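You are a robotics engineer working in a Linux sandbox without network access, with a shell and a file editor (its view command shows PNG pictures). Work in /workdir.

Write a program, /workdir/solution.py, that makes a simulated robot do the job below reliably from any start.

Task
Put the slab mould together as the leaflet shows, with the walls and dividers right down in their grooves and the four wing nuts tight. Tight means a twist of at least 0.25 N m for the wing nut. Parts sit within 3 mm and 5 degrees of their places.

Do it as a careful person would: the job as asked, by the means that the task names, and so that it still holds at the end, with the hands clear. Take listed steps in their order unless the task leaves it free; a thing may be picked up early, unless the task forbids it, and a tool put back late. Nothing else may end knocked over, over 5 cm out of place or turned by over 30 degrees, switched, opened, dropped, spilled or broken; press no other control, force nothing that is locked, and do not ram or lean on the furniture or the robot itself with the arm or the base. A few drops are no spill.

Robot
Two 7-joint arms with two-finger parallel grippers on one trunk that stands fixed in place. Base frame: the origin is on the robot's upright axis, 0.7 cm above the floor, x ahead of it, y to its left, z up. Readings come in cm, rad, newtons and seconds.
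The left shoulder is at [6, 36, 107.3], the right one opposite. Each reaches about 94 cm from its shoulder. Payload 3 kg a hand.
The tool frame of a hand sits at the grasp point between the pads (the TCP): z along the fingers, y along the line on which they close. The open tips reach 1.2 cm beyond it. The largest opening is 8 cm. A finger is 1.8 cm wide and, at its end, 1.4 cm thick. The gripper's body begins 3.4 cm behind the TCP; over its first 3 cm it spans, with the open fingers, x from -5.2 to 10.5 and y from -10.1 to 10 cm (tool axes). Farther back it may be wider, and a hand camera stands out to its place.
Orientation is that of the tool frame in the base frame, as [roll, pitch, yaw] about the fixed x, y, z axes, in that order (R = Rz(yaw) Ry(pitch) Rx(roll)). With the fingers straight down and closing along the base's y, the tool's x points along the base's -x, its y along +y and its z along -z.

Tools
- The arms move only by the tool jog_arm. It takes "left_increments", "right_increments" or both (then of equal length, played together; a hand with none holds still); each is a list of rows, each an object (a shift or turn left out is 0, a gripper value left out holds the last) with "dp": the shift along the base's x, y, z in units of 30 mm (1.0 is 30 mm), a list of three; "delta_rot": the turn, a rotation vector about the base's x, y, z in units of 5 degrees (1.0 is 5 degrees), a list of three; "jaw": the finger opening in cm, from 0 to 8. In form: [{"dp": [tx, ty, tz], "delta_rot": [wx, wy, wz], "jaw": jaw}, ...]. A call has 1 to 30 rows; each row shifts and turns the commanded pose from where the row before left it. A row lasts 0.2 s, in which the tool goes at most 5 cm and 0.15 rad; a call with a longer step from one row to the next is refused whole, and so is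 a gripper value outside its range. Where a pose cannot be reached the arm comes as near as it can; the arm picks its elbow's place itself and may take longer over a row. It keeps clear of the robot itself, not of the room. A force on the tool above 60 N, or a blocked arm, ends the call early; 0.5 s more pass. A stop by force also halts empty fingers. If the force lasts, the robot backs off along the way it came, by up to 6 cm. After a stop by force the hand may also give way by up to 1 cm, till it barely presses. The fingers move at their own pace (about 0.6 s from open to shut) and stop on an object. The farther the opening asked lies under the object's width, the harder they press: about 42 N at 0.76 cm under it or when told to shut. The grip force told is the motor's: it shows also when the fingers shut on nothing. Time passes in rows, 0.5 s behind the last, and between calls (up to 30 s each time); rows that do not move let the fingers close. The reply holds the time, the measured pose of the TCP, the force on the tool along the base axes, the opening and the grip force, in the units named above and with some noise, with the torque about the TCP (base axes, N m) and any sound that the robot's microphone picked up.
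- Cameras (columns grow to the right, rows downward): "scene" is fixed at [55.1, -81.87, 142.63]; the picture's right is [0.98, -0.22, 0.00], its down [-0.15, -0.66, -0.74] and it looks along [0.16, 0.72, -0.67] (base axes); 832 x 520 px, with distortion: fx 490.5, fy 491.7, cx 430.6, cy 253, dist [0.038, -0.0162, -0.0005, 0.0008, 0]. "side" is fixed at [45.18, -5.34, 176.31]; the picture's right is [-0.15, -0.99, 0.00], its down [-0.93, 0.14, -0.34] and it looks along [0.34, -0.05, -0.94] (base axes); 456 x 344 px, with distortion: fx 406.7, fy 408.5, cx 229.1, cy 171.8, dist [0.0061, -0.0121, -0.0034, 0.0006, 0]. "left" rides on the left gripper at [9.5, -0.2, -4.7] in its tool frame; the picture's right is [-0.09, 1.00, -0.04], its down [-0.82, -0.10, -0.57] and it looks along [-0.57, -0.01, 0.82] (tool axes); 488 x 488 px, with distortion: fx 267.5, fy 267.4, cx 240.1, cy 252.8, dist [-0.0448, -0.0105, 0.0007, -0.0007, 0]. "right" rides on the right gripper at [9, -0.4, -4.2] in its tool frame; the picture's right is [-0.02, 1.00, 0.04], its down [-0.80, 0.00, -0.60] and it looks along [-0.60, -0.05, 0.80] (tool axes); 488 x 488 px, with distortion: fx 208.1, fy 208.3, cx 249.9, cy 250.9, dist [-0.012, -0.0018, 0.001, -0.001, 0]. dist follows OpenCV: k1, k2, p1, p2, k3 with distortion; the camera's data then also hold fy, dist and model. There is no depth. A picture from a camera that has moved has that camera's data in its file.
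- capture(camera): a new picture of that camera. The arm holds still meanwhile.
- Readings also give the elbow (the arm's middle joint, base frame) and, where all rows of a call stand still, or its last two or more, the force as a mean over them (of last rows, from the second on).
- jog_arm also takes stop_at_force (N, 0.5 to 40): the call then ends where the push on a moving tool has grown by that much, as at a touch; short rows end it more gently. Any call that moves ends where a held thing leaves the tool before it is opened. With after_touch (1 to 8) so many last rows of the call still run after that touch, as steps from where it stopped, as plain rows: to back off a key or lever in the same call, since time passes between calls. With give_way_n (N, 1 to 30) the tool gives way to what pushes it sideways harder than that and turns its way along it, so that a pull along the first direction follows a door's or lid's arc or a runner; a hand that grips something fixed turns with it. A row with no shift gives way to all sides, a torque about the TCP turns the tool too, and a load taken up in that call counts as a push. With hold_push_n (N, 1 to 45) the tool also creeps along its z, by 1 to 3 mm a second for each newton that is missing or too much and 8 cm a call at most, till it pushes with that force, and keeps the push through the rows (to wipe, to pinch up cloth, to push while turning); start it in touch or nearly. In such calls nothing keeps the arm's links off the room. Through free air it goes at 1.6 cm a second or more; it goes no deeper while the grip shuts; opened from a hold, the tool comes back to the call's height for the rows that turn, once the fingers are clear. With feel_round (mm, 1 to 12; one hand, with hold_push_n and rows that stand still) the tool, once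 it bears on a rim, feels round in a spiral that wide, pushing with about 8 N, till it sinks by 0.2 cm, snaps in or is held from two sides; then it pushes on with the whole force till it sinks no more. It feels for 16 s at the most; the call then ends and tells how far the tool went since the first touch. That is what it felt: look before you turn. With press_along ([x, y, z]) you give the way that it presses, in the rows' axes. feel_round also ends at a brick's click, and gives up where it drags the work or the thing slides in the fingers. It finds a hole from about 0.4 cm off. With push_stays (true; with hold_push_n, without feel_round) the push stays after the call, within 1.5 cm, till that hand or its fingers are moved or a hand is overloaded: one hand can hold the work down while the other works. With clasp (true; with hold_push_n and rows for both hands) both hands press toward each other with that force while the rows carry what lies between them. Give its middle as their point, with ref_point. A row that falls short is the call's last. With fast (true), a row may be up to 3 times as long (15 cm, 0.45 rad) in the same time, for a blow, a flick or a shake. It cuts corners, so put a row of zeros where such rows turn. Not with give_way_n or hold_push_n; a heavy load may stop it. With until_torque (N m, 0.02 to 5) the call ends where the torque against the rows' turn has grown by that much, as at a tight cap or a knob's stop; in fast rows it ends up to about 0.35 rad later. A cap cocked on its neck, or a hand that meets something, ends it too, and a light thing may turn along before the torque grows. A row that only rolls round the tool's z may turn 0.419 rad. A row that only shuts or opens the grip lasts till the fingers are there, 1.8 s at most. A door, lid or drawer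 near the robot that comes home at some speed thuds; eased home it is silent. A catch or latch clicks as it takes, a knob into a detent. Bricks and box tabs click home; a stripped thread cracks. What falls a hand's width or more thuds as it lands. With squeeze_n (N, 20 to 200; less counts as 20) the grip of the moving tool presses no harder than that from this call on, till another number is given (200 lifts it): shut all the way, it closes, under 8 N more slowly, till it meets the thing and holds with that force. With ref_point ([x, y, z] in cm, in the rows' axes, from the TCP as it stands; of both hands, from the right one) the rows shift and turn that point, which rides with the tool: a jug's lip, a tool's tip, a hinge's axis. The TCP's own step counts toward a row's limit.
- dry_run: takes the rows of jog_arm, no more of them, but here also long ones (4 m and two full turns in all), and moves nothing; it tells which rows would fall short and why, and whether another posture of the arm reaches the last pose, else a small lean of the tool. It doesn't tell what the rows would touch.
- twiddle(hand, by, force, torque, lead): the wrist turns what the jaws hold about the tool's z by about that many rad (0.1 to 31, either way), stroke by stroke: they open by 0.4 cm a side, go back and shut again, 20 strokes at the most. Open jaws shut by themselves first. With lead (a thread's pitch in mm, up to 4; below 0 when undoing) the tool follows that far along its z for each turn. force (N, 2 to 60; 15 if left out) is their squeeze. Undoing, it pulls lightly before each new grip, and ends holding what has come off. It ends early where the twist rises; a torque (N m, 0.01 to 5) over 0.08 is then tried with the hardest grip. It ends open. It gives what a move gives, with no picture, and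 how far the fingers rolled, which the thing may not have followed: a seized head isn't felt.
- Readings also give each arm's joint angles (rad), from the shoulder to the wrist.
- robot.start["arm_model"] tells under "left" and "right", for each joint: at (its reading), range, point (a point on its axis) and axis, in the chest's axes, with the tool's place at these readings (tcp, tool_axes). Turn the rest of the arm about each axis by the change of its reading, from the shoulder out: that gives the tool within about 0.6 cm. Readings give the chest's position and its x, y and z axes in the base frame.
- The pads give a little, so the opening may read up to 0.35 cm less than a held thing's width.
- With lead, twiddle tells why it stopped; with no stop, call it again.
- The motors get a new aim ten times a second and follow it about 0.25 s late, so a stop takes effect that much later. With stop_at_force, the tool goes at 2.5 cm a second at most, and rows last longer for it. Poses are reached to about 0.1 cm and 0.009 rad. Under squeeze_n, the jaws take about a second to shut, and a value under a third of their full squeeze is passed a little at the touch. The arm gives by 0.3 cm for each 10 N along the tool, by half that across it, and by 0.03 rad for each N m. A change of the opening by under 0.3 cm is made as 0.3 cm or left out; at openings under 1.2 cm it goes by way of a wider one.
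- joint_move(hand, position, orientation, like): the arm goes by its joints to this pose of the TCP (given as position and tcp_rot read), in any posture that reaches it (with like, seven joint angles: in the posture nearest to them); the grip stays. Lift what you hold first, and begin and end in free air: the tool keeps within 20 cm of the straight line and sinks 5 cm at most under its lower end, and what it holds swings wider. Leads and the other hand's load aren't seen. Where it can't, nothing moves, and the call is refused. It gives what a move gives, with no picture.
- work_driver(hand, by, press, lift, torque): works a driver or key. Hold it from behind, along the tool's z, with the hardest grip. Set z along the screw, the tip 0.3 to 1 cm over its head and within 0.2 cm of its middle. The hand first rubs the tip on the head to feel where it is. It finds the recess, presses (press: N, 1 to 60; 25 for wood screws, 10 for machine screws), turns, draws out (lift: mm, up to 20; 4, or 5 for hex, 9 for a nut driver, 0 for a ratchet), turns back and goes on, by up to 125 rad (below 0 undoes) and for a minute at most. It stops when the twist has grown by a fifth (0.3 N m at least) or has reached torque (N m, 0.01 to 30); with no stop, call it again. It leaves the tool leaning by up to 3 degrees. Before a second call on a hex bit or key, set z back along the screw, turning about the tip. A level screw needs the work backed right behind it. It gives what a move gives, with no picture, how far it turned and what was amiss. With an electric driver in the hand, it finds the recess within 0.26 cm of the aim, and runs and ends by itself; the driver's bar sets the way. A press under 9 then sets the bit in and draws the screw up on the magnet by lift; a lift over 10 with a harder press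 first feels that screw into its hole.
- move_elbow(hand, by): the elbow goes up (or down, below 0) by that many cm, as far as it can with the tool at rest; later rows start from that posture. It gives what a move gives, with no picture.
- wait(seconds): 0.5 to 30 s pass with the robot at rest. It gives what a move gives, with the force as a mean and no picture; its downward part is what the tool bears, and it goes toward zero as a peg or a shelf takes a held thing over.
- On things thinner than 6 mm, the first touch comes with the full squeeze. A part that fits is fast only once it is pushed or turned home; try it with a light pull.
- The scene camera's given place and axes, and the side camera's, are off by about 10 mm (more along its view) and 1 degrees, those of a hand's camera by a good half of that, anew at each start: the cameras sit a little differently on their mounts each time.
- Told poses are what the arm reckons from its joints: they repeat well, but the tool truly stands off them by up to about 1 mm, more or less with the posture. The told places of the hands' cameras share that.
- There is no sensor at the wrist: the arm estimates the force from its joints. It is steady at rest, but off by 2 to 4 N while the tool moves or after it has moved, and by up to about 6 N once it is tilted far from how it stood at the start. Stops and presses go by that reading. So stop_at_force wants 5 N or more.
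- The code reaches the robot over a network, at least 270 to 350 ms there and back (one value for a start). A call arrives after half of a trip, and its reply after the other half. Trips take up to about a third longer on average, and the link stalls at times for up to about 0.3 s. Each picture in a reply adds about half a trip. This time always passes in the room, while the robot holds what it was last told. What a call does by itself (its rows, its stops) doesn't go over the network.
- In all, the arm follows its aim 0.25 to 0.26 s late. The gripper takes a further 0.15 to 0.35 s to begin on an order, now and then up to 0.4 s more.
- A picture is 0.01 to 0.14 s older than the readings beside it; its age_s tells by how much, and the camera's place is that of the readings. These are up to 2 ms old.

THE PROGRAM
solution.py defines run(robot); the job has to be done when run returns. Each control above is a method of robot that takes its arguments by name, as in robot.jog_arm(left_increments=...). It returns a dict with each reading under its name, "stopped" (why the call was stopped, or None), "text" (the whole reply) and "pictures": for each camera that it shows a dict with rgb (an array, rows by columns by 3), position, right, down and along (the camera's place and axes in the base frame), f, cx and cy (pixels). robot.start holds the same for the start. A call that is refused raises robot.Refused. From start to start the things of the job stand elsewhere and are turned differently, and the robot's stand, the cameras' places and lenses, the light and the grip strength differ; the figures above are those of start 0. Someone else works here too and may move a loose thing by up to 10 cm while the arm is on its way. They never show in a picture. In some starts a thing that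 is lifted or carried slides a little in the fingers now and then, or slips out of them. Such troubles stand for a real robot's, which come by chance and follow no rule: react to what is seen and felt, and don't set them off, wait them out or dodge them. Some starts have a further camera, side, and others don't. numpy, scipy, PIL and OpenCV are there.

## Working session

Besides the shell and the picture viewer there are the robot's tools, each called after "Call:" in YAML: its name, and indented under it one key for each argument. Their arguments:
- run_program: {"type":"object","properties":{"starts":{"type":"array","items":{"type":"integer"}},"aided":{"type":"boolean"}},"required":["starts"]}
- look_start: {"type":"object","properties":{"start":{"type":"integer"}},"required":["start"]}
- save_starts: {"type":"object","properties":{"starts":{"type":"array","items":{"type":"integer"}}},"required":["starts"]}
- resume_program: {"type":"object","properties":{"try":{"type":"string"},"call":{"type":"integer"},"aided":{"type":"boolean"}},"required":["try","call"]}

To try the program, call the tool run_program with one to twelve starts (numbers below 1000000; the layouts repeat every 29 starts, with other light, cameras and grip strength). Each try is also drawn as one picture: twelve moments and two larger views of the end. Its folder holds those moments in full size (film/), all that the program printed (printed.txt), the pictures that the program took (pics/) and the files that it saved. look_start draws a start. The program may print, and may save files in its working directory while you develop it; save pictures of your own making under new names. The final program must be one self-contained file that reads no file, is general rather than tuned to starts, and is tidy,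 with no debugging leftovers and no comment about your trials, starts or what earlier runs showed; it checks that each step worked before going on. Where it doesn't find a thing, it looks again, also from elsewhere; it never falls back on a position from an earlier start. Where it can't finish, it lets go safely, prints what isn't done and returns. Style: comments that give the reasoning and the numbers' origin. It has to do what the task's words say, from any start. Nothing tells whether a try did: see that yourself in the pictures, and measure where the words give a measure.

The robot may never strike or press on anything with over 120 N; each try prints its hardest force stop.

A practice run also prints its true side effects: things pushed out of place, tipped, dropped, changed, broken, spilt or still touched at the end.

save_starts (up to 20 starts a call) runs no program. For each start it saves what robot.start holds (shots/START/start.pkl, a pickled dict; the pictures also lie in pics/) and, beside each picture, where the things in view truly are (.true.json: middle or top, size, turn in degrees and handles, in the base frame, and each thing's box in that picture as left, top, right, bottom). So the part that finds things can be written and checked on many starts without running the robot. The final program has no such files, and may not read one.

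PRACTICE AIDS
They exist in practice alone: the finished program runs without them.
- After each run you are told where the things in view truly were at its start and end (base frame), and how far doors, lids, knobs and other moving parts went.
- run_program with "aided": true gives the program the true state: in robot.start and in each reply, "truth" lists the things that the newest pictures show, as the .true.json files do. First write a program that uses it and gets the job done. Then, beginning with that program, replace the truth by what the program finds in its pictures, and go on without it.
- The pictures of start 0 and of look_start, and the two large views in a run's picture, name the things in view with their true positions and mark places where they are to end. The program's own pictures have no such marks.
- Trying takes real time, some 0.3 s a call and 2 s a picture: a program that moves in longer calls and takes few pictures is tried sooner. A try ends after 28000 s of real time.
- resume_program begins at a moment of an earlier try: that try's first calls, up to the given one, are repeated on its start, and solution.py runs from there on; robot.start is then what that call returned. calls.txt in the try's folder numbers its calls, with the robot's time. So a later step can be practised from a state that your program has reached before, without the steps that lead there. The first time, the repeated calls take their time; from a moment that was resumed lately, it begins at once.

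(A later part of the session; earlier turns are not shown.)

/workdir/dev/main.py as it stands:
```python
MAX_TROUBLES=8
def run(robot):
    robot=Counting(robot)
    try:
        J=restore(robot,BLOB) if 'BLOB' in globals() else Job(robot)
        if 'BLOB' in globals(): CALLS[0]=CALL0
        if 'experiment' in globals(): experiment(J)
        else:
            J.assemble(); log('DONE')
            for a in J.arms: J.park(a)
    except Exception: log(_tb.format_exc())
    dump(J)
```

View /workdir/dev/v.png

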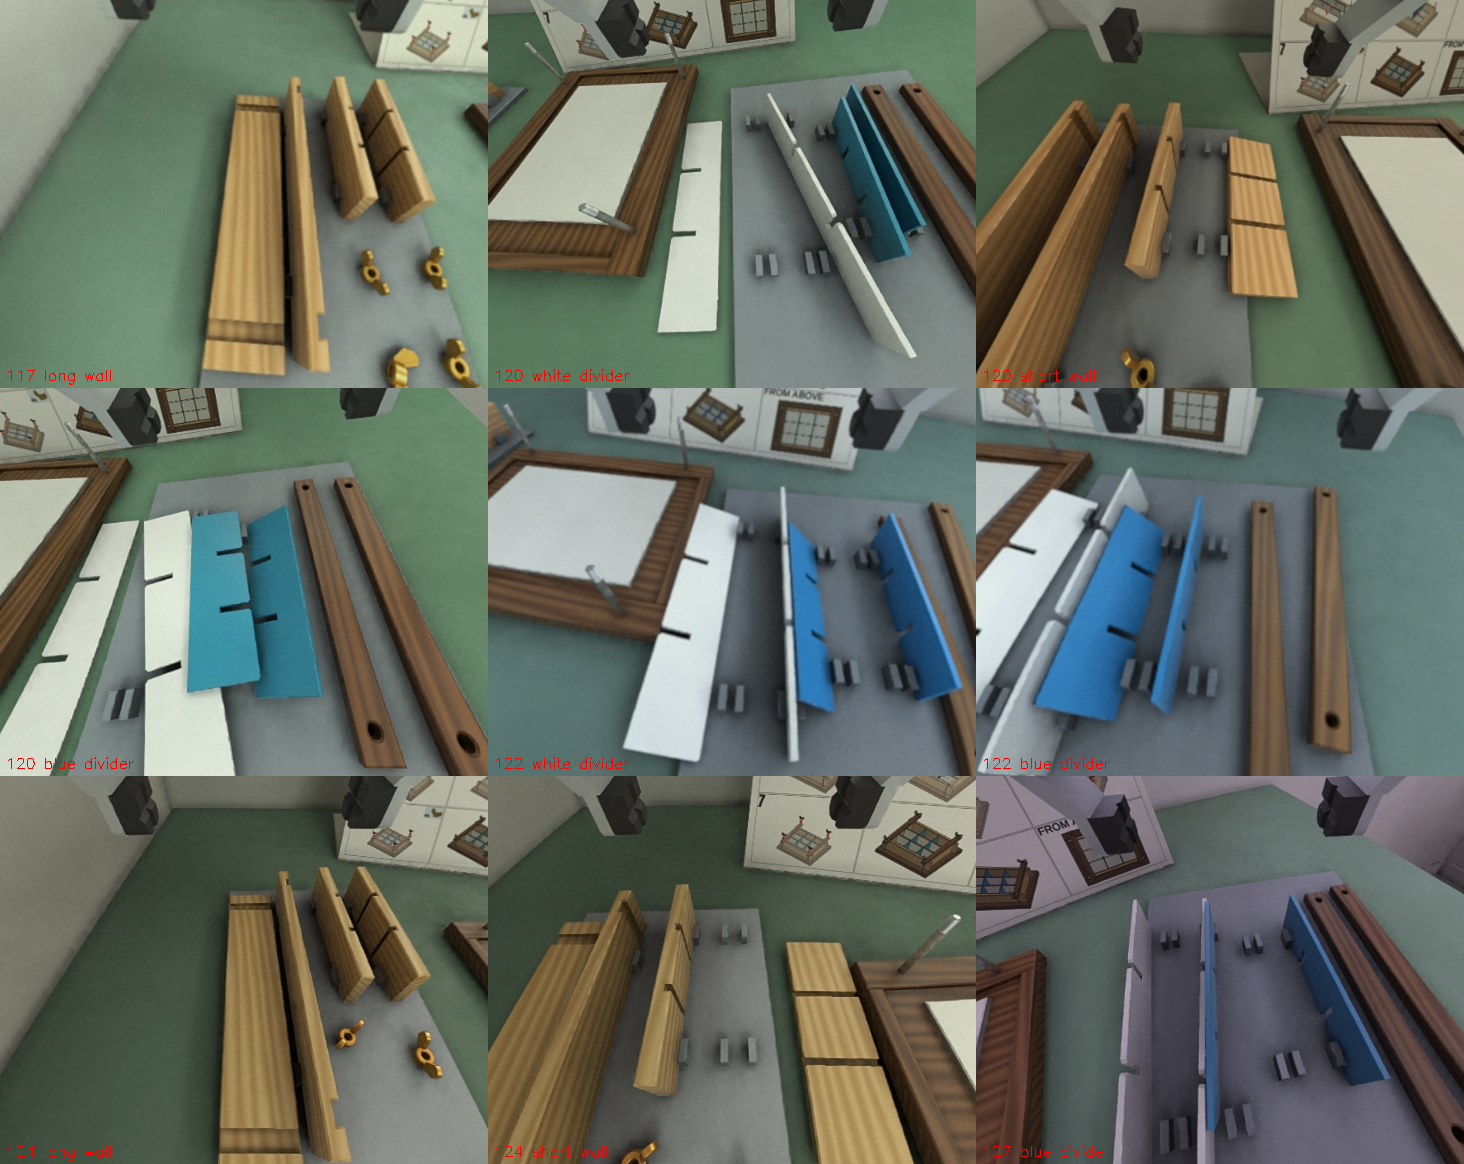

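```bash
cd /workdir && wc -l src/*.py dev/wrap.py dev/main.py && cat build.sh && cat src/a_geom.py src/b1_shapes.py
```

```text
   100 src/a_geom.py
   179 src/b1_shapes.py
   211 src/b2_view.py
   353 src/b3_search.py
   255 src/c_arm.py
   266 src/d_scene.py
   297 src/e_handling.py
   534 src/f_job.py
    67 dev/wrap.py
    12 dev/main.py
  2274 total
#!/bin/bash
cd /workdir; cat src/[a-f]*.py dev/wrap.py ${1:-dev/main.py} > solution.py; python3 -c "import solution"; python3 -m pyflakes solution.py 2>/dev/null | head
"""Assemble the slab mould in the leaflet's order, using the two hand cameras.

Lengths are in cm and angles in degrees unless a name or comment says otherwise.
A pose is a 4 x 4 matrix in the robot's base frame.
"""
import collections
import contextlib
import copy
import functools
import itertools

import cv2
import numpy as np
from scipy import ndimage
from scipy.spatial import ConvexHull
from scipy.spatial.transform import Rotation

X, Y, Z = np.eye(3)


class Trouble(Exception):
    """A step did not go as planned; the caller looks again and retries."""


# --------------------------------------------------------------------------
# Poses
# --------------------------------------------------------------------------

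def unit(v):
    v = np.asarray(v, float)
    return v / (np.linalg.norm(v, axis=-1, keepdims=True) + 1e-12)


def turn(rotvec):
    """Rotation matrix of a rotation vector given in degrees."""
    return cv2.Rodrigues(np.radians(np.asarray(rotvec, float)))[0]


def rotvec_of(rotation):
    return np.degrees(Rotation.from_matrix(rotation).as_rotvec())


def pose(at=(0, 0, 0), rotation=None):
    result = np.eye(4)
    result[:3, 3] = at
    if rotation is not None:
        result[:3, :3] = rotation
    return result


def inverse(p):
    return pose(-p[:3, :3].T @ p[:3, 3], p[:3, :3].T)


def apply(p, points):
    return np.asarray(points, float) @ p[:3, :3].T + p[:3, 3]


def shifted(p, by):
    return pose(p[:3, 3] + by, p[:3, :3])


def nudged(p, step):
    """The pose after a shift step[:3] and a turn step[3:6] in its own axes."""
    return p @ pose(step[:3], turn(step[3:6]))


def heading(v):
    return float(np.degrees(np.arctan2(v[1], v[0])))


def angle_between(a, b):
    return float(np.degrees(np.arccos(np.clip(unit(a) @ unit(b), -1, 1))))


def swing(a, b):
    """Rotation vector of the shortest turn from direction a to direction b."""
    return unit(np.cross(a, b)) * angle_between(a, b)


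def wrapped(angle, about=0.0):
    return (angle - about + 180) % 360 - 180 + about


def apart(a, b):
    """Distance and angle between two poses."""
    return (float(np.linalg.norm(a[:3, 3] - b[:3, 3])),
            float(np.linalg.norm(rotvec_of(a[:3, :3] @ b[:3, :3].T))))


def between(a, b, share):
    return pose(a[:3, 3] + share * (b[:3, 3] - a[:3, 3]),
                turn(share * rotvec_of(b[:3, :3] @ a[:3, :3].T)) @ a[:3, :3])


def hand_pose(at, yaw=0.0, lean=0.0):
    """Fingers down, the camera facing `yaw`; `lean` swings the tips that way."""
    return pose(at, turn(yaw * Z) @ turn(-lean * Y) @ np.diag([-1.0, 1.0, -1.0]))




# --------------------------------------------------------------------------
# Shapes of the kit and of the gripper
# --------------------------------------------------------------------------

class Shape:
    """A union of convex solids, with sample points along its outer edges."""

    def __init__(self, solids, scale=1.0, spacing=0.5, above=-np.inf):
        self.solids = [np.unique(np.array(corners, float), axis=0) for corners in solids]
        hulls = [np.unique(ConvexHull(corners).equations.round(6), axis=0) for corners in self.solids]
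        self.planes = np.concatenate(hulls)
        self.firsts = np.cumsum([0] + [len(planes) for planes in hulls[:-1]])
        points, normals = [], []
        for corners, planes in zip(self.solids, hulls):
            touching = abs(corners @ planes[:, :3].T + planes[:, 3]) < 1e-3
            for pair in itertools.combinations(range(len(planes)), 2):
                ends = corners[touching[:, pair].all(1)]
                if len(ends) == 2:
                    count = int(np.linalg.norm(ends[1] - ends[0]) / spacing) + 1
                    points += list(ends[0] + np.outer((np.arange(count) + 0.5) / count, ends[1] - ends[0]))
                    normals += [planes[pair, :3]] * count
        points, normals = np.array(points), np.array(normals)
        # Where another solid continues one of the two faces there is no edge.
        free = np.all([self.outside(points + np.array(mix) @ normals) > 0
                       for mix in ((0.02, 0.02), (0.02, -0.01), (-0.01, 0.02))], axis=0)
        free &= points[:, 2] > above
        self.points, self.normals = points[free], normals[free]
        self.tangents = unit(np.cross(self.normals[:, 0], self.normals[:, 1]))
        # A blunt edge shows only where it is part of the outline.
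        self.sharp = (self.normals[:, 0] * self.normals[:, 1]).sum(1) < 0.3
        self.scale = 1.0
        self.resize(scale)

    def resize(self, factor):
        self.scale *= factor
        self.points = self.points * factor
        self.planes[:, 3] *= factor
        self.solids = [corners * factor for corners in self.solids]
        self.corners = np.concatenate(self.solids)
        self.low, self.high = self.corners.min(0), self.corners.max(0)
        self.size = self.high - self.low

    def outside(self, points):
        """How far points lie outside (a lower bound; below 0 inside)."""
        heights = points @ self.planes[:, :3].T + self.planes[:, 3]
        return np.maximum.reduceat(heights, self.firsts, axis=1).min(1)

    def hides(self, eye, points, margin):
        """Which lines of sight from the eye to the points pass through the shape."""
        rays = (points - eye).T + 1e-9
        a, b = (self.low - margin - eye)[:, None] / rays, (self.high + margin - eye)[:, None] / rays
        hidden = np.minimum(a, b).max(0, initial=0) < np.maximum(a, b).min(0, initial=1)
        if hidden.any():   # only lines through the bounding box need the full test
            rate = rays.T[hidden] @ self.planes[:, :3].T + 1e-12
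            crossing = (margin - self.planes[:, :3] @ eye - self.planes[:, 3]) / rate
            enters = np.maximum.reduceat(np.where(rate < 0, crossing, 0), self.firsts, axis=1).clip(0, None)
            leaves = np.minimum.reduceat(np.where(rate > 0, crossing, 1), self.firsts, axis=1).clip(None, 1)
            hidden[hidden] = (enters < leaves).any(1)
        return hidden


class Body:
    """A shape of some kind at a pose."""

    def __init__(self, kind, shape, at):
        self.kind, self.shape, self.pose = kind, shape, at

    def at(self, other_pose):
        return Body(self.kind, self.shape, other_pose)

    @property
    def centre(self):
        return self.pose[:3, 3]

    @property
    def points(self):
        return apply(self.pose, self.shape.points)

    @property
    def corners(self):
        return apply(self.pose, self.shape.corners)

    def outside(self, points):
        return self.shape.outside(apply(inverse(self.pose), points))

    def hides(self, eye, points, margin):
        back = inverse(self.pose)
        return self.shape.hides(apply(back, eye), apply(back, points), margin)

    def gap(self, others, enough=1.0):
        """The smallest distance to other bodies, counted up to `enough`."""
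        least = enough
        for other in others:
            for a, b in ((self, other), (other, self)):
                points = apply(inverse(a.pose) @ b.pose, b.shape.points)
                near = ((points > a.shape.low - enough) & (points < a.shape.high + enough)).all(1)
                if near.any():
                    least = min(least, a.shape.outside(points[near]).min())
        return least


def box(*spans):
    """Corners of a box; each span is (low, high), or a length about zero."""
    return list(itertools.product(*[s if np.ndim(s) else (-s / 2, s / 2) for s in spans]))


def rod(x, y, diameter, heights, sides=12):
    return [(x + diameter / 2 * np.cos(a), y + diameter / 2 * np.sin(a), z)
            for a in np.arange(sides) * 2 * np.pi / sides for z in heights]


def combed(size, at, width, y=None, z=None):
    """The three blocks that two cuts of this width at x = -at and +at leave."""
    spans = ((-size[0] / 2, -at - width / 2), 2 * at - width, (at + width / 2, size[0] / 2))
    return [box(span, y or size[1], z or size[2]) for span in spans]


# The kit's proportions, for a base 29.6 long. Kits differ in size by some
# percent, all parts alike, so the scale is measured on the base. The base's
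# origin is the middle of its white floor, a part's origin is its own middle.
SIZES = {"base": (29.6, 23.2, 2.25), "long wall": (26.9, 1.2, 5.6), "short wall": (16.2, 1.2, 5.6),
         "white divider": (22.2, 0.4, 4.9), "blue divider": (15.16, 0.4, 4.9),
         "clamp bar": (23.4, 2.2, 1.3), "wing nut": (3.6, 1.5, 2.1)}
FLOOR = box(21.04, 15.06, (0, 0)) + box(21.1, 15.12, (-0.6, -0.03))
GROOVE_DEPTH = 0.6
STUDS = [(x, y) for x in (-11.25, 11.25) for y in (-10.25, 10.25)]
STUD_TOP = 7.25
WING = ((0.55, -0.85), (1.8, -0.15), (1.8, 0.65), (1.45, 1.05), (1.0, 1.05), (0.55, -0.15))
SOLIDS = {
    "floor": [FLOOR],
    "base": [box(29.5, 23.1, (-2.25, -GROOVE_DEPTH)), FLOOR]
    + [box(29.5, (8.92 * s, 11.55 * s), (-GROOVE_DEPTH, -0.04)) for s in (-1, 1)]
    + [box((13.54 * s, 14.75 * s), 17.84, (-GROOVE_DEPTH, -0.04)) for s in (-1, 1)]
    + [rod(x, y, 0.6, (0, STUD_TOP), 8) for x, y in STUDS],
    # A wall's grooves are on its +y face.
    "long wall": [box(26.9, (-0.6, 0.1), 5.6)] + combed(SIZES["long wall"], 11.25, 1.35, y=(0.1, 0.6)),
    "short wall": [box(16.2, (-0.6, 0.1), 5.6)] + combed(SIZES["short wall"], 2.617, 0.52, y=(0.1, 0.6)),
    # White dividers are slotted from above, blue ones from below.
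    "white divider": [box(22.2, 0.4, (-2.45, 0))] + combed(SIZES["white divider"], 3.617, 0.5, z=(0, 2.45)),
    "blue divider": [box(15.16, 0.4, (0, 2.45))] + combed(SIZES["blue divider"], 2.617, 0.5, z=(-2.45, 0)),
    "clamp bar": [box(*SIZES["clamp bar"])],
    "wing nut": [rod(0, 0, 1.5, (-1.05, -0.15))]
    + [[(s * x, y, z) for x, z in WING for y in (-0.2, 0.2)] for s in (-1, 1)],
}
STUD_TIP = Shape([rod(0, 0, 0.6, (-0.9, -0.15), 16) + rod(0, 0, 0.42, (0,), 16)], spacing=0.06)

# The boards on which the parts are laid out, both 32 long: the width, the thickness of
# what stands in the rack, and the places of the rack's pairs of blocks.
BOARDS = ((21, 1.2, [*itertools.product((-8, -3), (-8.5, 8.5)), *itertools.product((2.5, 7.5), (0.5, 11.5))]),
          (26, 0.4, [*itertools.product((-10, -5.8), (-8, 8)), *itertools.product((-1.6, 2.6), (-5.5, 5.5))]))
BOARD, RACK = 0.78, 2.2   # their heights


def board_solids(width, thickness, places, slack=0.0):
    """A board with its rack; with slack, what rests on it or in the rack is clear of it."""
    spans = [(s * (thickness / 2 + 0.1 + slack / 2), s * (thickness / 2 + 0.7)) for s in (-1, 1)]
    return [box(width, 32, (-slack, BOARD - slack))] + [
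        box(np.add(x, span), (y - 0.8, y + 0.8), (BOARD - slack, RACK - slack / 2)) for x, y in places for span in spans]


@functools.lru_cache(maxsize=None)
def finger_shape(opening):
    """Both fingers in the tool frame: pads 1.8 x 1.4, thickening toward the body."""
    inner = opening / 2
    return Shape([[(x, s * (inner + y), z) for x in (-wide, wide) for y, z in outline] for s in (-1, 1)
                  for wide, outline in ((0.9, ((0, 1.2), (1.4, 1.2), (1.45, -0.6), (0, -0.6))),
                                        (1.05, ((0, -0.6), (1.5, -0.6), (2.6, -2.3), (2.6, -3.4), (0, -3.4))))],
                 spacing=0.3)


PALM = Shape([box(4.2, 20.4, (-10, -3.4)), box((-5.2, -2), 3.2, (-8.4, -4.4))])
WRIST = Shape([box((2, 11), 3.2, (-9, -4.6)), rod(0, 0, 11, (-28, -10), 8)], spacing=1.0)


def gripper(tool, opening):
    """Fingers, palm, and the wrist with its camera, as bodies."""
    return [Body("hand", shape, tool) for shape in (finger_shape(round(opening, 1)), PALM, WRIST)]
```

```bash
cd /workdir && cat src/b2_view.py
```

```text
# --------------------------------------------------------------------------
# Pictures, and fitting shapes to their edges
# --------------------------------------------------------------------------

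class View:
    """One picture of a hand camera, with the camera's pose and the hands in it."""

    def __init__(self, picture, arm, hands):
        self.arm, self.hands = arm, hands
        # Blur mixes light linearly, so edges are only unbiased with the gamma undone.
        self.light = (picture["rgb"].astype(np.float32) / 255) ** 2.2
        u, _, vt = np.linalg.svd(np.column_stack([picture["right"], picture["down"], picture["along"]]))
        self.told = pose(picture["position"], u @ vt)
        self.trim = np.zeros(6)   # the arm's own error in this posture
        self.focal = np.array([picture["f"], picture.get("fy", picture["f"])])
        self.middle = np.array([picture["cx"], picture["cy"]])
        self.distortion = picture.get("dist", np.zeros(5))
        self.materials = {}

    @property
    def pose(self):
        return nudged(self.told, self.arm.mount + self.trim)

    def project(self, points):
        local = apply(inverse(self.pose), points)
        x, y = (np.clip(local[..., k] / np.maximum(local[..., 2], 1e-3), -1.5, 1.5) for k in (0, 1))
        k1, k2, p1, p2, k3 = self.distortion
        r = np.minimum(x * x + y * y, 2.5)
        radial = 1 + r * (k1 + r * (k2 + r * k3))
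        pixels = np.stack([x * radial + 2 * p1 * x * y + p2 * (r + 2 * x * x),
                           y * radial + 2 * p2 * x * y + p1 * (r + 2 * y * y)], -1) * self.focal + self.middle
        return np.where((r < 2.2)[..., None], pixels, -1000.0)

    def framed(self, pixels):
        return ((pixels > 3) & (pixels < np.array(self.light.shape[1::-1]) - 4)).all(-1)

    def sees(self, points, bodies=(), margin=0.1):
        """Which points are in the picture, and behind neither a hand nor a body."""
        eye = self.pose[:3, 3]
        seen = self.framed(self.project(points))
        for body in self.hands + list(bodies):
            if seen.any():
                seen[seen] = ~body.hides(eye, points[seen], 0.25 if body.kind == "hand" else margin)
        return seen

    def likeness(self, material):
        """A picture of how much each pixel looks like the material, from 0 to 1.

        Colours are log ratios against the base's white floor. Wood and brass have
        red over blue by 0.3 or more, the grey boards by -0.1, blue plastic by -0.6
        or less; the table has green over red by 0.2. Light comes from above, so
        weighing by brightness sets top faces off from side faces.
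        """
        if material not in self.materials:
            red, green, blue = np.moveaxis(np.log(self.light / self.arm.white + 0.01) / 2.2, 2, 0)
            bright = np.exp(np.maximum(red, blue)).clip(0, 1.2)
            warm, cold = ramp(red - blue, 0.05, 0.3), ramp(blue - red, 0.3, 0.55)
            tint = np.maximum(abs(red - green), abs(red - blue))
            slope = ndimage.gaussian_gradient_magnitude(green, 1.5) + ndimage.gaussian_gradient_magnitude(tint, 1.5)
            self.materials[material] = np.float32({
                "plain": ramp(slope, 0.05, 0.03) * (1 - warm) * (1 - cold),
                "pale wood": warm * bright, "dark wood": warm, "blue": cold * bright,
                "white": ramp(tint, 0.2, 0.1) * ramp(bright, 0.45, 1.1),
                "brass": warm * ramp(2 * green - red - blue, -0.02, 0.12),
                "table": ramp(green - red, 0.07, 0.13) * ramp(green - blue, -0.09, -0.04),
                "floor": ramp(np.exp(blue), 0.3, 0.75) - ramp(red - green, 0.1, 0.25)}[material])
        return self.materials[material]

    def edges(self, body, others):
        """The body's visible edge points: their pixels, the edge's normal in the
        picture, and the pixels along that normal per cm that the point moves."""
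        shape, eye = body.shape, self.pose[:3, 3]
        facing = np.einsum("nkc,nc->nk", shape.normals, apply(inverse(body.pose), eye) - shape.points) > 0
        shown = np.flatnonzero(facing.any(1) & (shape.sharp | ~facing.all(1)))
        lifted = apply(body.pose, shape.points[shown] + 0.02 * shape.normals[shown].sum(1))
        shown = shown[self.sees(lifted, [b for b in others if b is not body]) & ~body.hides(eye, lifted, 0)]
        points = apply(body.pose, shape.points[shown])
        pixels = self.project(points)
        slopes = (self.project(points[:, None] + 0.01 * np.eye(3)) - pixels[:, None]) / 0.01
        along = np.einsum("nc,ncp->np", shape.tangents[shown] @ body.pose[:3, :3].T, slopes)
        across = unit(along[:, ::-1] * (1, -1))
        # An edge that points at the camera has no length in the picture.
        keep = np.linalg.norm(along, axis=1) > 0.25 * np.linalg.norm(slopes, axis=(1, 2))
        return points[keep], pixels[keep], across[keep], np.einsum("ncp,np->nc", slopes, across)[keep]

    def contrast(self, pixels, across, reach, dark=0.02):
        """Relative change of colour per pixel, in half-pixel steps across each edge.
        Edges between colours dimmer than `dark` count for little."""
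        steps = np.arange(-2 * reach - 2, 2 * reach + 3) / 2
        line = pixels[:, None] + steps[:, None] * across[:, None]
        colours = sum(sample(self.light, line + k * across[:, None, ::-1] * (1, -1)) for k in (-1, 0, 1)) / 3
        level = ndimage.uniform_filter1d(colours.mean(2), 25, axis=1, mode="reflect") + dark
        change = ndimage.gaussian_filter1d(colours, 1.2, axis=1, order=1, mode="nearest")
        # Wood grain and shadows change brightness only, so a change of hue counts double.
        brightening = unit(colours) * (change * unit(colours)).sum(2, keepdims=True)
        return (np.linalg.norm(2 * change - brightening, axis=2) / level)[:, 2:-2]

    def offsets(self, pixels, across, reach, dark=0.02):
        """Pixels from each predicted edge to the likeliest real one, and a weight."""
        contrast = self.contrast(pixels, across, reach, dark)
        before, here, after = contrast[:, :-2], contrast[:, 1:-1], contrast[:, 2:]
        steps = np.arange(1 - 2 * reach, 2 * reach) / 2
        merit = np.where((here >= before) & (here > after), here * np.exp(-(steps / reach) ** 2), 0)
        best = (np.arange(len(pixels)), merit.argmax(1))
        peak = (before - after)[best] / np.minimum((before - 2 * here + after)[best], -1e-6) / 4
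        return steps[best[1]] + peak.clip(-0.25, 0.25), edginess(merit[best])


def sample(image, pixels):
    pixels = pixels.astype(np.float32)
    return cv2.remap(image, pixels[..., 0], pixels[..., 1], cv2.INTER_LINEAR, borderMode=cv2.BORDER_REPLICATE)


def ramp(values, zero, one):
    return np.clip((values - zero) / (one - zero), 0, 1)


def edginess(contrast):
    """0 for grain and noise (under about 0.1 a pixel), toward 1 for a clear edge."""
    return contrast ** 2 / (contrast ** 2 + 0.2 ** 2)


def leverage(frame, points, gradients):
    """Pixels that edge points move per cm and per degree of a frame's own motion."""
    pulls = gradients @ frame[:3, :3]
    return np.hstack([pulls, np.radians(np.cross(apply(inverse(frame), points), pulls))])


def hunt(body, views, others, spread):
    """Coarse search: try random steps of the given spread, keep what lies best on edges."""
    spread, random = np.array(spread, float), np.random.default_rng(0)
    for share in (1.0, 0.3):
        levers, profiles, reach = [], [], 40
        for view in views:
            points, pixels, across, gradients = view.edges(body, others)
            if len(points):
                levers.append(leverage(body.pose, points, gradients))
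                profiles.append(edginess(view.contrast(pixels, across, reach)))
        if not levers:
            return
        levers, profiles = np.concatenate(levers), np.concatenate(profiles)
        steps = np.zeros((1, 6))
        for width, blur in ((1.0, 3.0), (0.4, 2.0), (0.15, 1.0), (0.06, 0.5)):
            smooth = ndimage.gaussian_filter1d(profiles, blur, axis=1)
            smooth[:, [0, -1]] = 0
            # Changing only some axes at a time keeps what is already right.
            jumps = random.normal(size=(1200, 6)) * spread * share * width * (random.random((1200, 6)) < 0.6)
            steps = np.vstack([steps, steps[random.integers(len(steps), size=1200)] + jumps])
            columns = np.rint(2 * (steps @ levers.T + reach)).astype(int).clip(0, 4 * reach)
            merit = smooth[np.arange(len(levers)), columns].mean(1)
            steps = steps[np.argsort(-merit)[:20]]
        body.pose = nudged(body.pose, steps[0])


def refine(spreads, views, others, mount=None, trim=None, reaches=(4, 3, 2, 2), dark=0.02):
    """Least-squares fit of edges. `spreads` gives each free body the doubt about its
    pose (6 numbers, a 7th for its scale); `mount` and `trim` free the cameras too."""
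    spreads = dict(spreads)
    bodies = list(spreads)
    if mount is not None:
        spreads.update({view.arm: mount for view in views})
    if trim is not None:
        spreads.update({view: trim for view in views})
    ends = np.cumsum([len(spread) for spread in spreads.values()])
    columns = {key: slice(end - len(spreads[key]), end) for key, end in zip(spreads, ends)}
    doubt = np.concatenate(list(spreads.values()))
    moved = np.zeros(len(doubt))
    for reach in reaches:
        blocks = []
        for view, body in itertools.product(views, bodies):
            points, pixels, across, gradients = view.edges(body, list(others) + bodies)
            if len(points):
                rows = np.zeros((len(points), len(doubt)))
                growth = ((points - body.centre) * gradients).sum(1)
                rows[:, columns[body]] = np.c_[leverage(body.pose, points, gradients), growth][:, :len(spreads[body])]
                for key in (view, view.arm):
                    if key in columns:
                        rows[:, columns[key]] = -leverage(view.pose, points, gradients)
                blocks.append((rows * doubt, *view.offsets(pixels, across, reach, dark)))
        if not blocks:
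            return
        rows, offsets, strength = map(np.concatenate, zip(*blocks))
        step = np.zeros(len(doubt))
        for _ in range(6):
            # Neighbouring points share their errors, so each counts as good to 1 px only.
            weight = strength / (1 + ((offsets - rows @ step) / (reach / 5)) ** 2)
            step = np.linalg.solve((rows.T * weight) @ rows + np.eye(len(doubt)), (rows.T * weight) @ offsets - moved)
        moved += step
        for key, span in columns.items():
            change = (step * doubt)[span]
            if isinstance(key, Body):
                key.pose = nudged(key.pose, change)
                if len(change) > 6:
                    key.shape.resize(1 + change[6])
            elif isinstance(key, View):
                key.trim += change
            else:
                key.mount += change


def edge_share(body, views, others):
    """The share of the body's visible edges that the pictures confirm."""
    found = []
    for view in views:
        _, pixels, across, _ = view.edges(body, others)
        if len(pixels):
            offsets, strength = view.offsets(pixels, across, 3)
            found += list((abs(offsets) < 1.0) & (strength > 0.2))
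    return sum(found) / (len(found) + 5)
```

```bash
cd /workdir && cat src/b3_search.py
```

```text
# --------------------------------------------------------------------------
# Finding things
# --------------------------------------------------------------------------

TOPPLED = 115   # on its side a nut barely balances on its hub; a touch tips it this far, onto its wings
ARM_ERROR = (0.02, 0.02, 0.02, 0.05, 0.05, 0.05)   # of a told pose, between nearby postures
CAMERA_ERROR = (0.05, 0.05, 0.05, 0.12, 0.12, 0.12)   # with what calibration leaves of the mount's
MATERIALS = {"long wall": "pale wood", "short wall": "pale wood", "white divider": "white",
             "blue divider": "blue", "clamp bar": "dark wood", "wing nut": "brass"}


class Grid:
    """A level raster onto which pictures are laid. Only what lies at the raster's
    height falls on the same cells in every picture."""

    def __init__(self, middle, half, cell):
        self.cell = cell
        self.axes = [np.arange(m - h, m + h, cell) for m, h in zip(middle, np.broadcast_to(half, 2))]

    def points(self, height):
        return np.stack(np.broadcast_arrays(self.axes[0][:, None], self.axes[1], height), -1)

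    def layers(self, views, material, height, bodies=(), steep=0.5):
        """Each view's likeness on the raster; NaN where it is hidden or seen too flat."""
        points = self.points(height)
        skip = max(1, round(0.75 / self.cell))
        sparse = points[skip // 2::skip, skip // 2::skip]
        layers = [np.full(points.shape[:2], np.nan, np.float32)]
        for view in views:
            seen = unit(view.pose[:3, 3] - sparse)[..., 2] > steep
            seen[seen] = view.sees(sparse[seen], bodies, 0.3)
            seen = np.pad(seen, (0, 1)).repeat(skip, 0).repeat(skip, 1)[:len(points), :points.shape[1]]
            if seen.any():
                window = ndimage.find_objects(seen.astype(int))[0]
                layer = layers[0].copy()
                layer[window] = sample(view.likeness(material), view.project(points[window]))
                layers.append(np.where(seen, layer, np.nan))
        return np.array(layers)

    def agreed(self, layers, share, least=2):
        """The value that all but this share of the views reach; 0 where too few look."""
        count = np.isfinite(layers).sum(0)
        rank = np.rint(share * (count - 1)).astype(int).clip(0)
        return np.where(count >= least, np.take_along_axis(np.sort(layers, axis=0), rank[None], 0)[0], 0)

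    def rectangles(self, image, length, width, flank, step=2):
        """Places where a rectangle stands out from all four flanks, best first,
        as (merit, x, y, yaw)."""
        rows, columns = np.nonzero(image > 0.2)
        if len(rows) * self.cell ** 2 < 0.3 * length * width:
            return []
        middle = np.array([rows.min() + rows.max(), columns.min() + columns.max()]) / 2
        half = int(np.hypot(np.ptp(rows), np.ptp(columns)) / 2 + 4 / self.cell)
        long, wide, band = (2 * int(size / self.cell / 2) + 1 for size in (length, 0.9 * width, flank))
        found = []
        for yaw in range(0, 180, step):
            spin = turn(yaw * Z)[:2, :2]
            to_image = np.c_[spin, middle - spin @ (half, half)]
            turned = cv2.warpAffine(np.float32(image), to_image[::-1], (2 * half, 2 * half),
                                    flags=cv2.WARP_INVERSE_MAP | cv2.INTER_LINEAR)
            merit = cv2.blur(turned, (long, wide))
            for axis, size, kernel, weight in ((0, width, (long, band), 0.6), (1, length, (band, wide), 0.4)):
                outer, away = cv2.blur(turned, kernel), round((size + flank) / 2 / self.cell) + 1
                merit -= weight * np.maximum(np.roll(outer, away, axis), np.roll(outer, -away, axis))
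            for row, column in np.argwhere((merit > 0.12) & (merit == cv2.dilate(merit, np.ones((wide + 4, long))))):
                at = to_image @ (column, row, 1) * self.cell + (self.axes[0][0], self.axes[1][0])
                found.append((float(merit[row, column]), *at, yaw))
        best = []
        for place in sorted(found, reverse=True):
            if len(best) < 5 and all(np.hypot(place[1] - b[1], place[2] - b[2]) > 1.2 for b in best):
                best.append(place)
        return best

    def lookup(self, image, points):
        index = [np.rint((points[..., k] - axis[0]) / self.cell).astype(int).clip(0, len(axis) - 1)
                 for k, axis in enumerate(self.axes)]
        return image[tuple(index)]


def colour_share(body, views, others, unseen=0.0):
    """How well the body's upper faces show its material, in the worst stretch of its length."""
    upward = (body.shape.normals @ body.pose[2, :3]).max(1) > 0.6
    inset = (body.shape.points - 0.15 * body.shape.normals.sum(1))[upward]
    points = apply(body.pose, inset) + 0.1 * Z
    beside = np.outer((-0.2, 0, 0.2), unit(np.cross(Z, body.pose[:3, 0])))   # the doubt about its place
    stretches = int(body.shape.size[0] / 4) + 1
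    stretch = ((inset[:, 0] / body.shape.size[0] + 0.5) * stretches).astype(int)
    hits, counts = np.zeros((2, stretches))
    for view in views:
        seen = view.sees(points, [b for b in others if b is not body], 0) & (unit(view.pose[:3, 3] - points)[:, 2] > 0.4)
        if seen.any():
            likeness = sample(view.likeness(MATERIALS[body.kind]), view.project(points[seen] + beside[:, None])).max(0)
            hits += np.bincount(stretch[seen], likeness > 0.25, stretches)
            counts += np.bincount(stretch[seen], minlength=stretches)
    return (hits / counts.clip(1))[counts > 6].min() if (counts > 6).mean() > 0.4 else unseen


def find_floor(views, heights):
    """The base's white floor, roughly: a bright rectangle in a frame of red wood."""
    grid, found = Grid((75, 0), (35, 55), 0.75), []
    for height in heights:
        image = grid.agreed(grid.layers(views, "floor", height, steep=0.35), 0.5, least=1)
        found += [(*place, height) for place in grid.rectangles(image, 20.7, 14.8, 2.5, step=5)[:1]]
    merit, x, y, yaw, height = max(found, default=(0,) * 5)
    return pose((x, y, height), turn(yaw * Z)) if merit > 0.7 else None


def find_mould(mould, views, others):
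    """The mould's rough pose after it was moved: where its rim and walls fall on wood
    and a band around it does not."""
    grid = Grid(mould.centre[:2], 35, 0.5)
    wood = grid.agreed(grid.layers(views, "dark wood", mould.centre[2], others, steep=0.25) - 0.5, 0.3, least=1)
    spots = Grid((0, 0), (17, 14), 0.7).points(0).reshape(-1, 3)
    beyond = (abs(spots[:, :2]) - mould.shape.high[:2]).max(1)
    spots, weights = spots[abs(beyond) < 2], -np.sign(beyond[abs(beyond) < 2])
    shifts = Grid((0, 0), 13, 0.5).points(0).reshape(-1, 3)
    found = []
    for spin in range(-30, 31, 3):
        turned = nudged(mould.pose, (0, 0, 0, 0, 0, spin))
        merits = grid.lookup(wood, apply(turned, spots) + shifts[:, None]) @ weights
        found.append((merits.max(), shifted(turned, shifts[merits.argmax()])))
    return max(found, key=lambda f: f[0])[1]


def calibrate(views, rough):
    """Fit one camera's mount, and the floor's place and size, to the floor's outline.

    The mounts sit up to 1.5 cm and 1 degree off their told places, far more than
    the grooves forgive. The base lies flat, so its tilt is not left free.
    """
    floor = Body("floor", Shape(SOLIDS["floor"], 0.98, above=-0.05), rough)
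    free, mount = {floor: (2, 2, 2, 0, 0, 5, 0.04)}, (0.5, 0.5, 0.8, 0.5, 0.5, 0.5)
    refine(free, views, [], mount, reaches=(40, 25, 15, 8, 5), dark=1.0)
    refine(free, views, [], mount, ARM_ERROR, reaches=(3, 2, 2))
    if edge_share(floor, views, []) < 0.85:
        raise Trouble("the pictures of the base do not agree")
    patch = apply(floor.pose, Grid((0, 0), (8, 5), 1.0).points(0).reshape(-1, 3))
    views[0].arm.white = np.median(np.concatenate(
        [sample(view.light, view.project(patch)[None])[0][view.sees(patch)] for view in views]), axis=0)
    for view in views:
        view.materials.clear()
    return floor


def resting(body, shift=0.3, spin=2.0):
    """The spread for a fit in which a body may shift, but turn about the upright only."""
    return (shift, shift, shift, *spin * abs(body.pose[2, :3]))


def look_alikes(body):
    """The poses with the same outline: grooves on the other face, slots the other way up."""
    flips = {"long wall": Z, "short wall": Z, "white divider": X, "blue divider": X}
    return [body] + ([body.at(body.pose @ pose(rotation=turn(180 * flips[body.kind])))] if body.kind in flips else [])


def cut_darkness(body, views, others):
    """How much darker the pictures are in the body's grooves or slots than beside them."""
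    at, beside = {"long wall": (11.25, 1.3), "short wall": (2.617, 0.9),
                  "white divider": (3.617, 0.9), "blue divider": (2.617, 0.9)}[body.kind]
    if "wall" in body.kind:
        spots = [(0.62, z) for z in (-1, 0.5, 2)] + [(0.36, z) for z in (-2.82, 2.82)] * 3
    else:
        way = 1 if body.kind == "white divider" else -1
        spots = [(y, way * z) for y in (-0.22, 0.22) for z in (0.5, 1.2, 1.9)] + [(0, way * 2.47)] * 3
    spots = np.array([(x, y, z) for x in (-at, at) for y, z in spots])
    points = apply(body.pose, (spots[:, None] + np.outer((0, -beside, beside), X)) * body.shape.scale)
    ratios = []
    for view in views:
        seen = view.sees(points.reshape(-1, 3), [body, *others], 0).reshape(-1, 3).all(1)
        if seen.any():
            colours = np.log(sample(view.light, view.project(points[seen])) + 0.01)
            # A slot goes right through and may show something brighter behind it.
            steps = colours[:, 1:] - colours[:, :1]
            ratios += list((steps.mean(2) if "wall" in body.kind else abs(steps).max(2)).min(1))
    return sum(ratios) / (len(ratios) + 3)


def prism(kind, outline, low, high, spacing=2.0):
    """An upright body over the convex hull of an outline."""
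    outline = np.asarray(outline, float)
    corners = [(*corner, z) for corner in outline[ConvexHull(outline).vertices] for z in (low, high)]
    return Body(kind, Shape([corners], spacing=spacing), pose())


class Bench:
    """The table: its height and outline, the room's wall, the leaflet and the boards."""

    def __init__(self, views, base):
        self.height, self.scale = base.corners[:, 2].min(), base.shape.scale
        self.middle = np.array([*base.centre[:2], self.height])
        self.grid = Grid((80, 0), (40, 85), 0.5)
        cells, bare = self.grid.points(self.height), self.shows("table", views, 0.8) > 0.5
        labels, _ = ndimage.label(ndimage.binary_opening(bare, iterations=3))
        top = cells[(labels > 0) & (np.bincount(labels.ravel())[labels] > 400)][:, :2]
        if not len(top):
            raise Trouble("the table is not in view")
        self.outline = ConvexHull(top).equations
        # Its axes are those along which most of the top lies right at the front and left edges.
        def along_edges(axes):
            reach = top @ axes[:2, :2] * (-1, 1)
            return (reach > reach.max(0) - 1.5).sum()

        self.axes = max((turn(yaw * Z) for yaw in np.arange(-15, 15.1, 0.5)), key=along_edges)
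        # The table stands in a corner: a wall of the room rises at its left end.
        left = (top @ self.axes[:2, 1]).max()
        self.room = Body("room", Shape([box(400, (left - 1, left + 50), 400)], spacing=500), pose(rotation=self.axes))
        # Supports are modelled a little low, so that what rests on them is clear of them.
        corners = cv2.boxPoints(cv2.minAreaRect(np.float32(top)))
        self.fixtures = [self.room, prism("table", corners, self.height - 3, self.height - 0.4, 500)]
        # The leaflet is the one broad white thing behind the base; it stands about 30 high.
        depth, aside, _ = np.moveaxis((cells - base.centre) @ self.axes, 2, 0)
        behind = (depth > ((base.corners - base.centre) @ self.axes[:, 0]).max()) & (abs(aside) < 30)
        behind &= ~bare & (self.inside(cells) > 0)
        paper = ndimage.binary_dilation(behind & (self.shows("white", views, 0.5) > 0.3), iterations=10, mask=behind)
        labels, count = ndimage.label(ndimage.binary_opening(paper, iterations=3))
        if count:
            foot = cells[labels == np.bincount(labels[labels > 0]).argmax()][:, :2]
            self.fixtures.append(prism("leaflet", foot, self.height, self.height + 30))

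    def shows(self, material, views, share):
        return self.grid.agreed(self.grid.layers(views, material, self.height, steep=0.3), share, least=1)

    def inside(self, points):
        """How far points lie within the table's outline."""
        return -(points[..., :2] @ self.outline[:, :2].T + self.outline[:, 2]).max(-1)

    def boards(self, views, mould):
        """The boards: the broad things besides mould and leaflet that cover the table."""
        cells = self.grid.points(self.height + 0.5)
        covered = self.grid.agreed(1 - self.grid.layers(views, "table", self.height + BOARD), 0.2) > 0.5
        covered &= self.inside(cells) > 0
        for body in self.fixtures + [mould]:
            covered[covered] = body.outside(cells[covered]) > 0.7
        labels, count = ndimage.label(ndimage.binary_opening(covered, np.ones((9, 9))))
        outlines = [np.float32(cells[labels == k + 1][:, :2]) for k in range(count)]
        return [self.fit_board(outline, views, mould) for outline in outlines if len(outline) > 800]

    def fit_board(self, outline, views, mould):
        """The board that best suits a covered patch, or else a plain block over the patch."""
        middle, size, yaw = cv2.minAreaRect(outline)
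        fits = []
        for sizes, half in itertools.product(BOARDS, (0, 180)):
            place = pose((*middle, self.height), turn((yaw + 90 * (size[0] > size[1]) + half) * Z))
            board = Body("board", Shape(board_solids(*sizes), self.scale), place)
            hunt(board, views, [mould], (1, 1, 0, 0, 0, 3))
            refine({board: (0.3, 0.3, 0.05, 0, 0, 1)}, views, [mould])
            fits.append((edge_share(board, views, [mould]), sizes, board.pose))
        share, sizes, place = max(fits, key=lambda f: f[0])
        log('board',np.round(size,1),[round(float(f[0]),2) for f in fits],place[:3,3],heading(place[:3,0])) #D
        if share < 0.3:
            return prism("board", outline, self.height - 1, self.height + BOARD - 0.4, 0.5)
        return Body("board", Shape(board_solids(*sizes, slack=0.4), self.scale), place)


def unexplained(grid, views, material, support, height, others, bench):
    """Where nearly all views show the material at this height over a support,
    within the table and where no known thing stands."""
    layers = grid.layers(views, material, support + height - 0.1, others, steep=0.6)
    if material in ("white", "blue"):   # a divider's top is under two cells wide: allow a cell's error
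        layers = layers * 0 + ndimage.maximum_filter(np.nan_to_num(layers), (1, 3, 3))
    image = grid.agreed(layers, 0.15)
    feet = grid.points(support + 0.2)[image > 0.05]
    image[image > 0.05] *= np.all([bench.inside(feet) > 0] + [b.outside(feet) > 0.1 for b in others], axis=0)
    return image


def find_slab(thing, views, others, bench, grid, supports, rolls=(0,)):
    """The best place for a wall, divider or bar that is not among `others`, or None.

    Its upper face is searched at the height it would have on each support, standing
    (roll 0) or lying (roll 90); the edges then confirm and refine what was found.
    """
    places = []
    for support, roll in itertools.product(supports, rolls):
        length, width, height = abs(turn(roll * X) @ thing.shape.size)
        image = unexplained(grid, views, MATERIALS[thing.kind], support, height, others, bench)
        places += [(merit, pose((x, y, support + height / 2), turn(yaw * Z) @ turn(roll * X)))
                   for merit, x, y, yaw in grid.rectangles(image, length, width, 0.7)]
    best, best_merit = None, 0.0
    for merit, place in sorted(places, key=lambda p: -p[0])[:10]:
        if merit * 0.9 > best_merit:
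            body = thing.at(place)
            hunt(body, views, others, (1.0, *resting(body, 0.25, 1.0)[1:]))
            refine({body: resting(body)}, views, others, reaches=(3, 2, 2))
            edges, colour = edge_share(body, views, others), colour_share(body, views, others)
            if edges * colour > 0.35 and colour > 0.5 and merit * edges * colour > best_merit and body.gap(others) > -0.15:
                best, best_merit = body, merit * edges * colour
    if best and best.kind != "clamp bar":
        best = max(look_alikes(best), key=lambda b: cut_darkness(b, views, others))
        refine({best: resting(best)}, views, others, reaches=(2, 2))
    return best


def find_nut(thing, views, others, bench, grid, supports):
    """The most distinct nut that is not among `others`, or None."""
    spots = []
    for support in supports:
        image = ndimage.gaussian_filter(unexplained(grid, views, "brass", support, 0.9, others, bench), 0.6 / grid.cell)
        peaks = (image > 0.15) & (image == ndimage.maximum_filter(image, round(3 / grid.cell)))
        spots += zip(image[peaks], grid.points(support + 0.8)[peaks])
    for _, spot in sorted(spots, key=lambda s: -s[0])[:6]:
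        nut, merit = fit_nut(thing, spot, views, others)
        if merit > 0.5 and all(b.outside(apply(nut.pose, [-0.6 * Z])) > 0.3 for b in others):
            return nut
    return None


def fit_nut(thing, spot, views, others):
    """The nut near a spot, and how well it fits. Glints make edges on brass unreliable, so
    the pose is the one that stays within the brass of all views and fills it all round."""
    around = spot + np.array(box(2.0, 2.0, (0, 0.8)))
    compass = np.array(rod(0, 0, 2, (0,)))[:, :2]
    outlines = []
    for view in views:
        if unit(view.pose[:3, 3] - spot)[2] > 0.4 and view.sees(around, others).all():
            brass, middle = view.likeness("brass") > 0.5, view.project(spot)
            per_cm = np.linalg.norm(view.project(spot + view.pose[:3, 0]) - middle)
            depth = ndimage.distance_transform_edt(brass) - ndimage.distance_transform_edt(~brass) + 0.5 - brass
            labels, pixels = ndimage.label(brass)[0][brass], np.argwhere(brass)[:, ::-1]
            distances = np.linalg.norm(pixels - middle, axis=1) / per_cm
            blob = np.isin(labels, labels[distances < 1.2])
            # A patch that runs into other brass or wood tells nothing of the nut's extent.
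            extent = (pixels[blob] @ compass.T).max(0) if blob.any() and distances[blob].max() < 3 else -np.inf
            outlines.append((per_cm, view, np.float32(ndimage.gaussian_filter(depth, 0.7) / per_cm), extent))
    if len(outlines) < 2:
        return thing, -1.0
    outlines = sorted(outlines, key=lambda o: -o[0])[:6]

    def rotations(states):
        """A state is x, y, z, yaw, the tip about the wings' line and the roll about the bore."""
        return Rotation.from_euler("ZXZ", states[:, 3:], degrees=True).as_matrix()

    def merits(states):
        points = np.einsum("sij,pj->spi", rotations(states), thing.shape.corners) + states[:, None, :3]
        misfit = 0
        for per_cm, view, depth, extent in outlines:
            pixels = view.project(points)
            for weight, lack in ((1, 0.15 - sample(depth, pixels)), (0.5, (extent - (pixels @ compass.T).max(1)) / per_cm)):
                misfit += weight * np.log1p((lack.clip(0) / 0.2) ** 2).mean(1)
        return 1 - misfit / len(outlines)

    random, results = np.random.default_rng(0), []
    for tip, roll in ((0, 0), (90, 12), (TOPPLED, 4)):
        states = np.array([(*spot, yaw, tip, 0) for yaw in range(0, 360, 10)])
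        for width in (1, 0.6, 0.4, 0.25, 0.15, 0.1, 0.05):
            jumps = random.normal(size=(600, 6)) * (0.3, 0.3, 0.4, 15, 0, roll) * width
            states = np.vstack([states, states[random.integers(len(states), size=600)] + jumps])
            states = states[np.argsort(-merits(states))[:15]]
        results.append((merits(states[:1])[0], pose(states[0, :3], rotations(states[:1])[0])))
    merit, place = max(results, key=lambda r: r[0])
    return thing.at(place), merit
```

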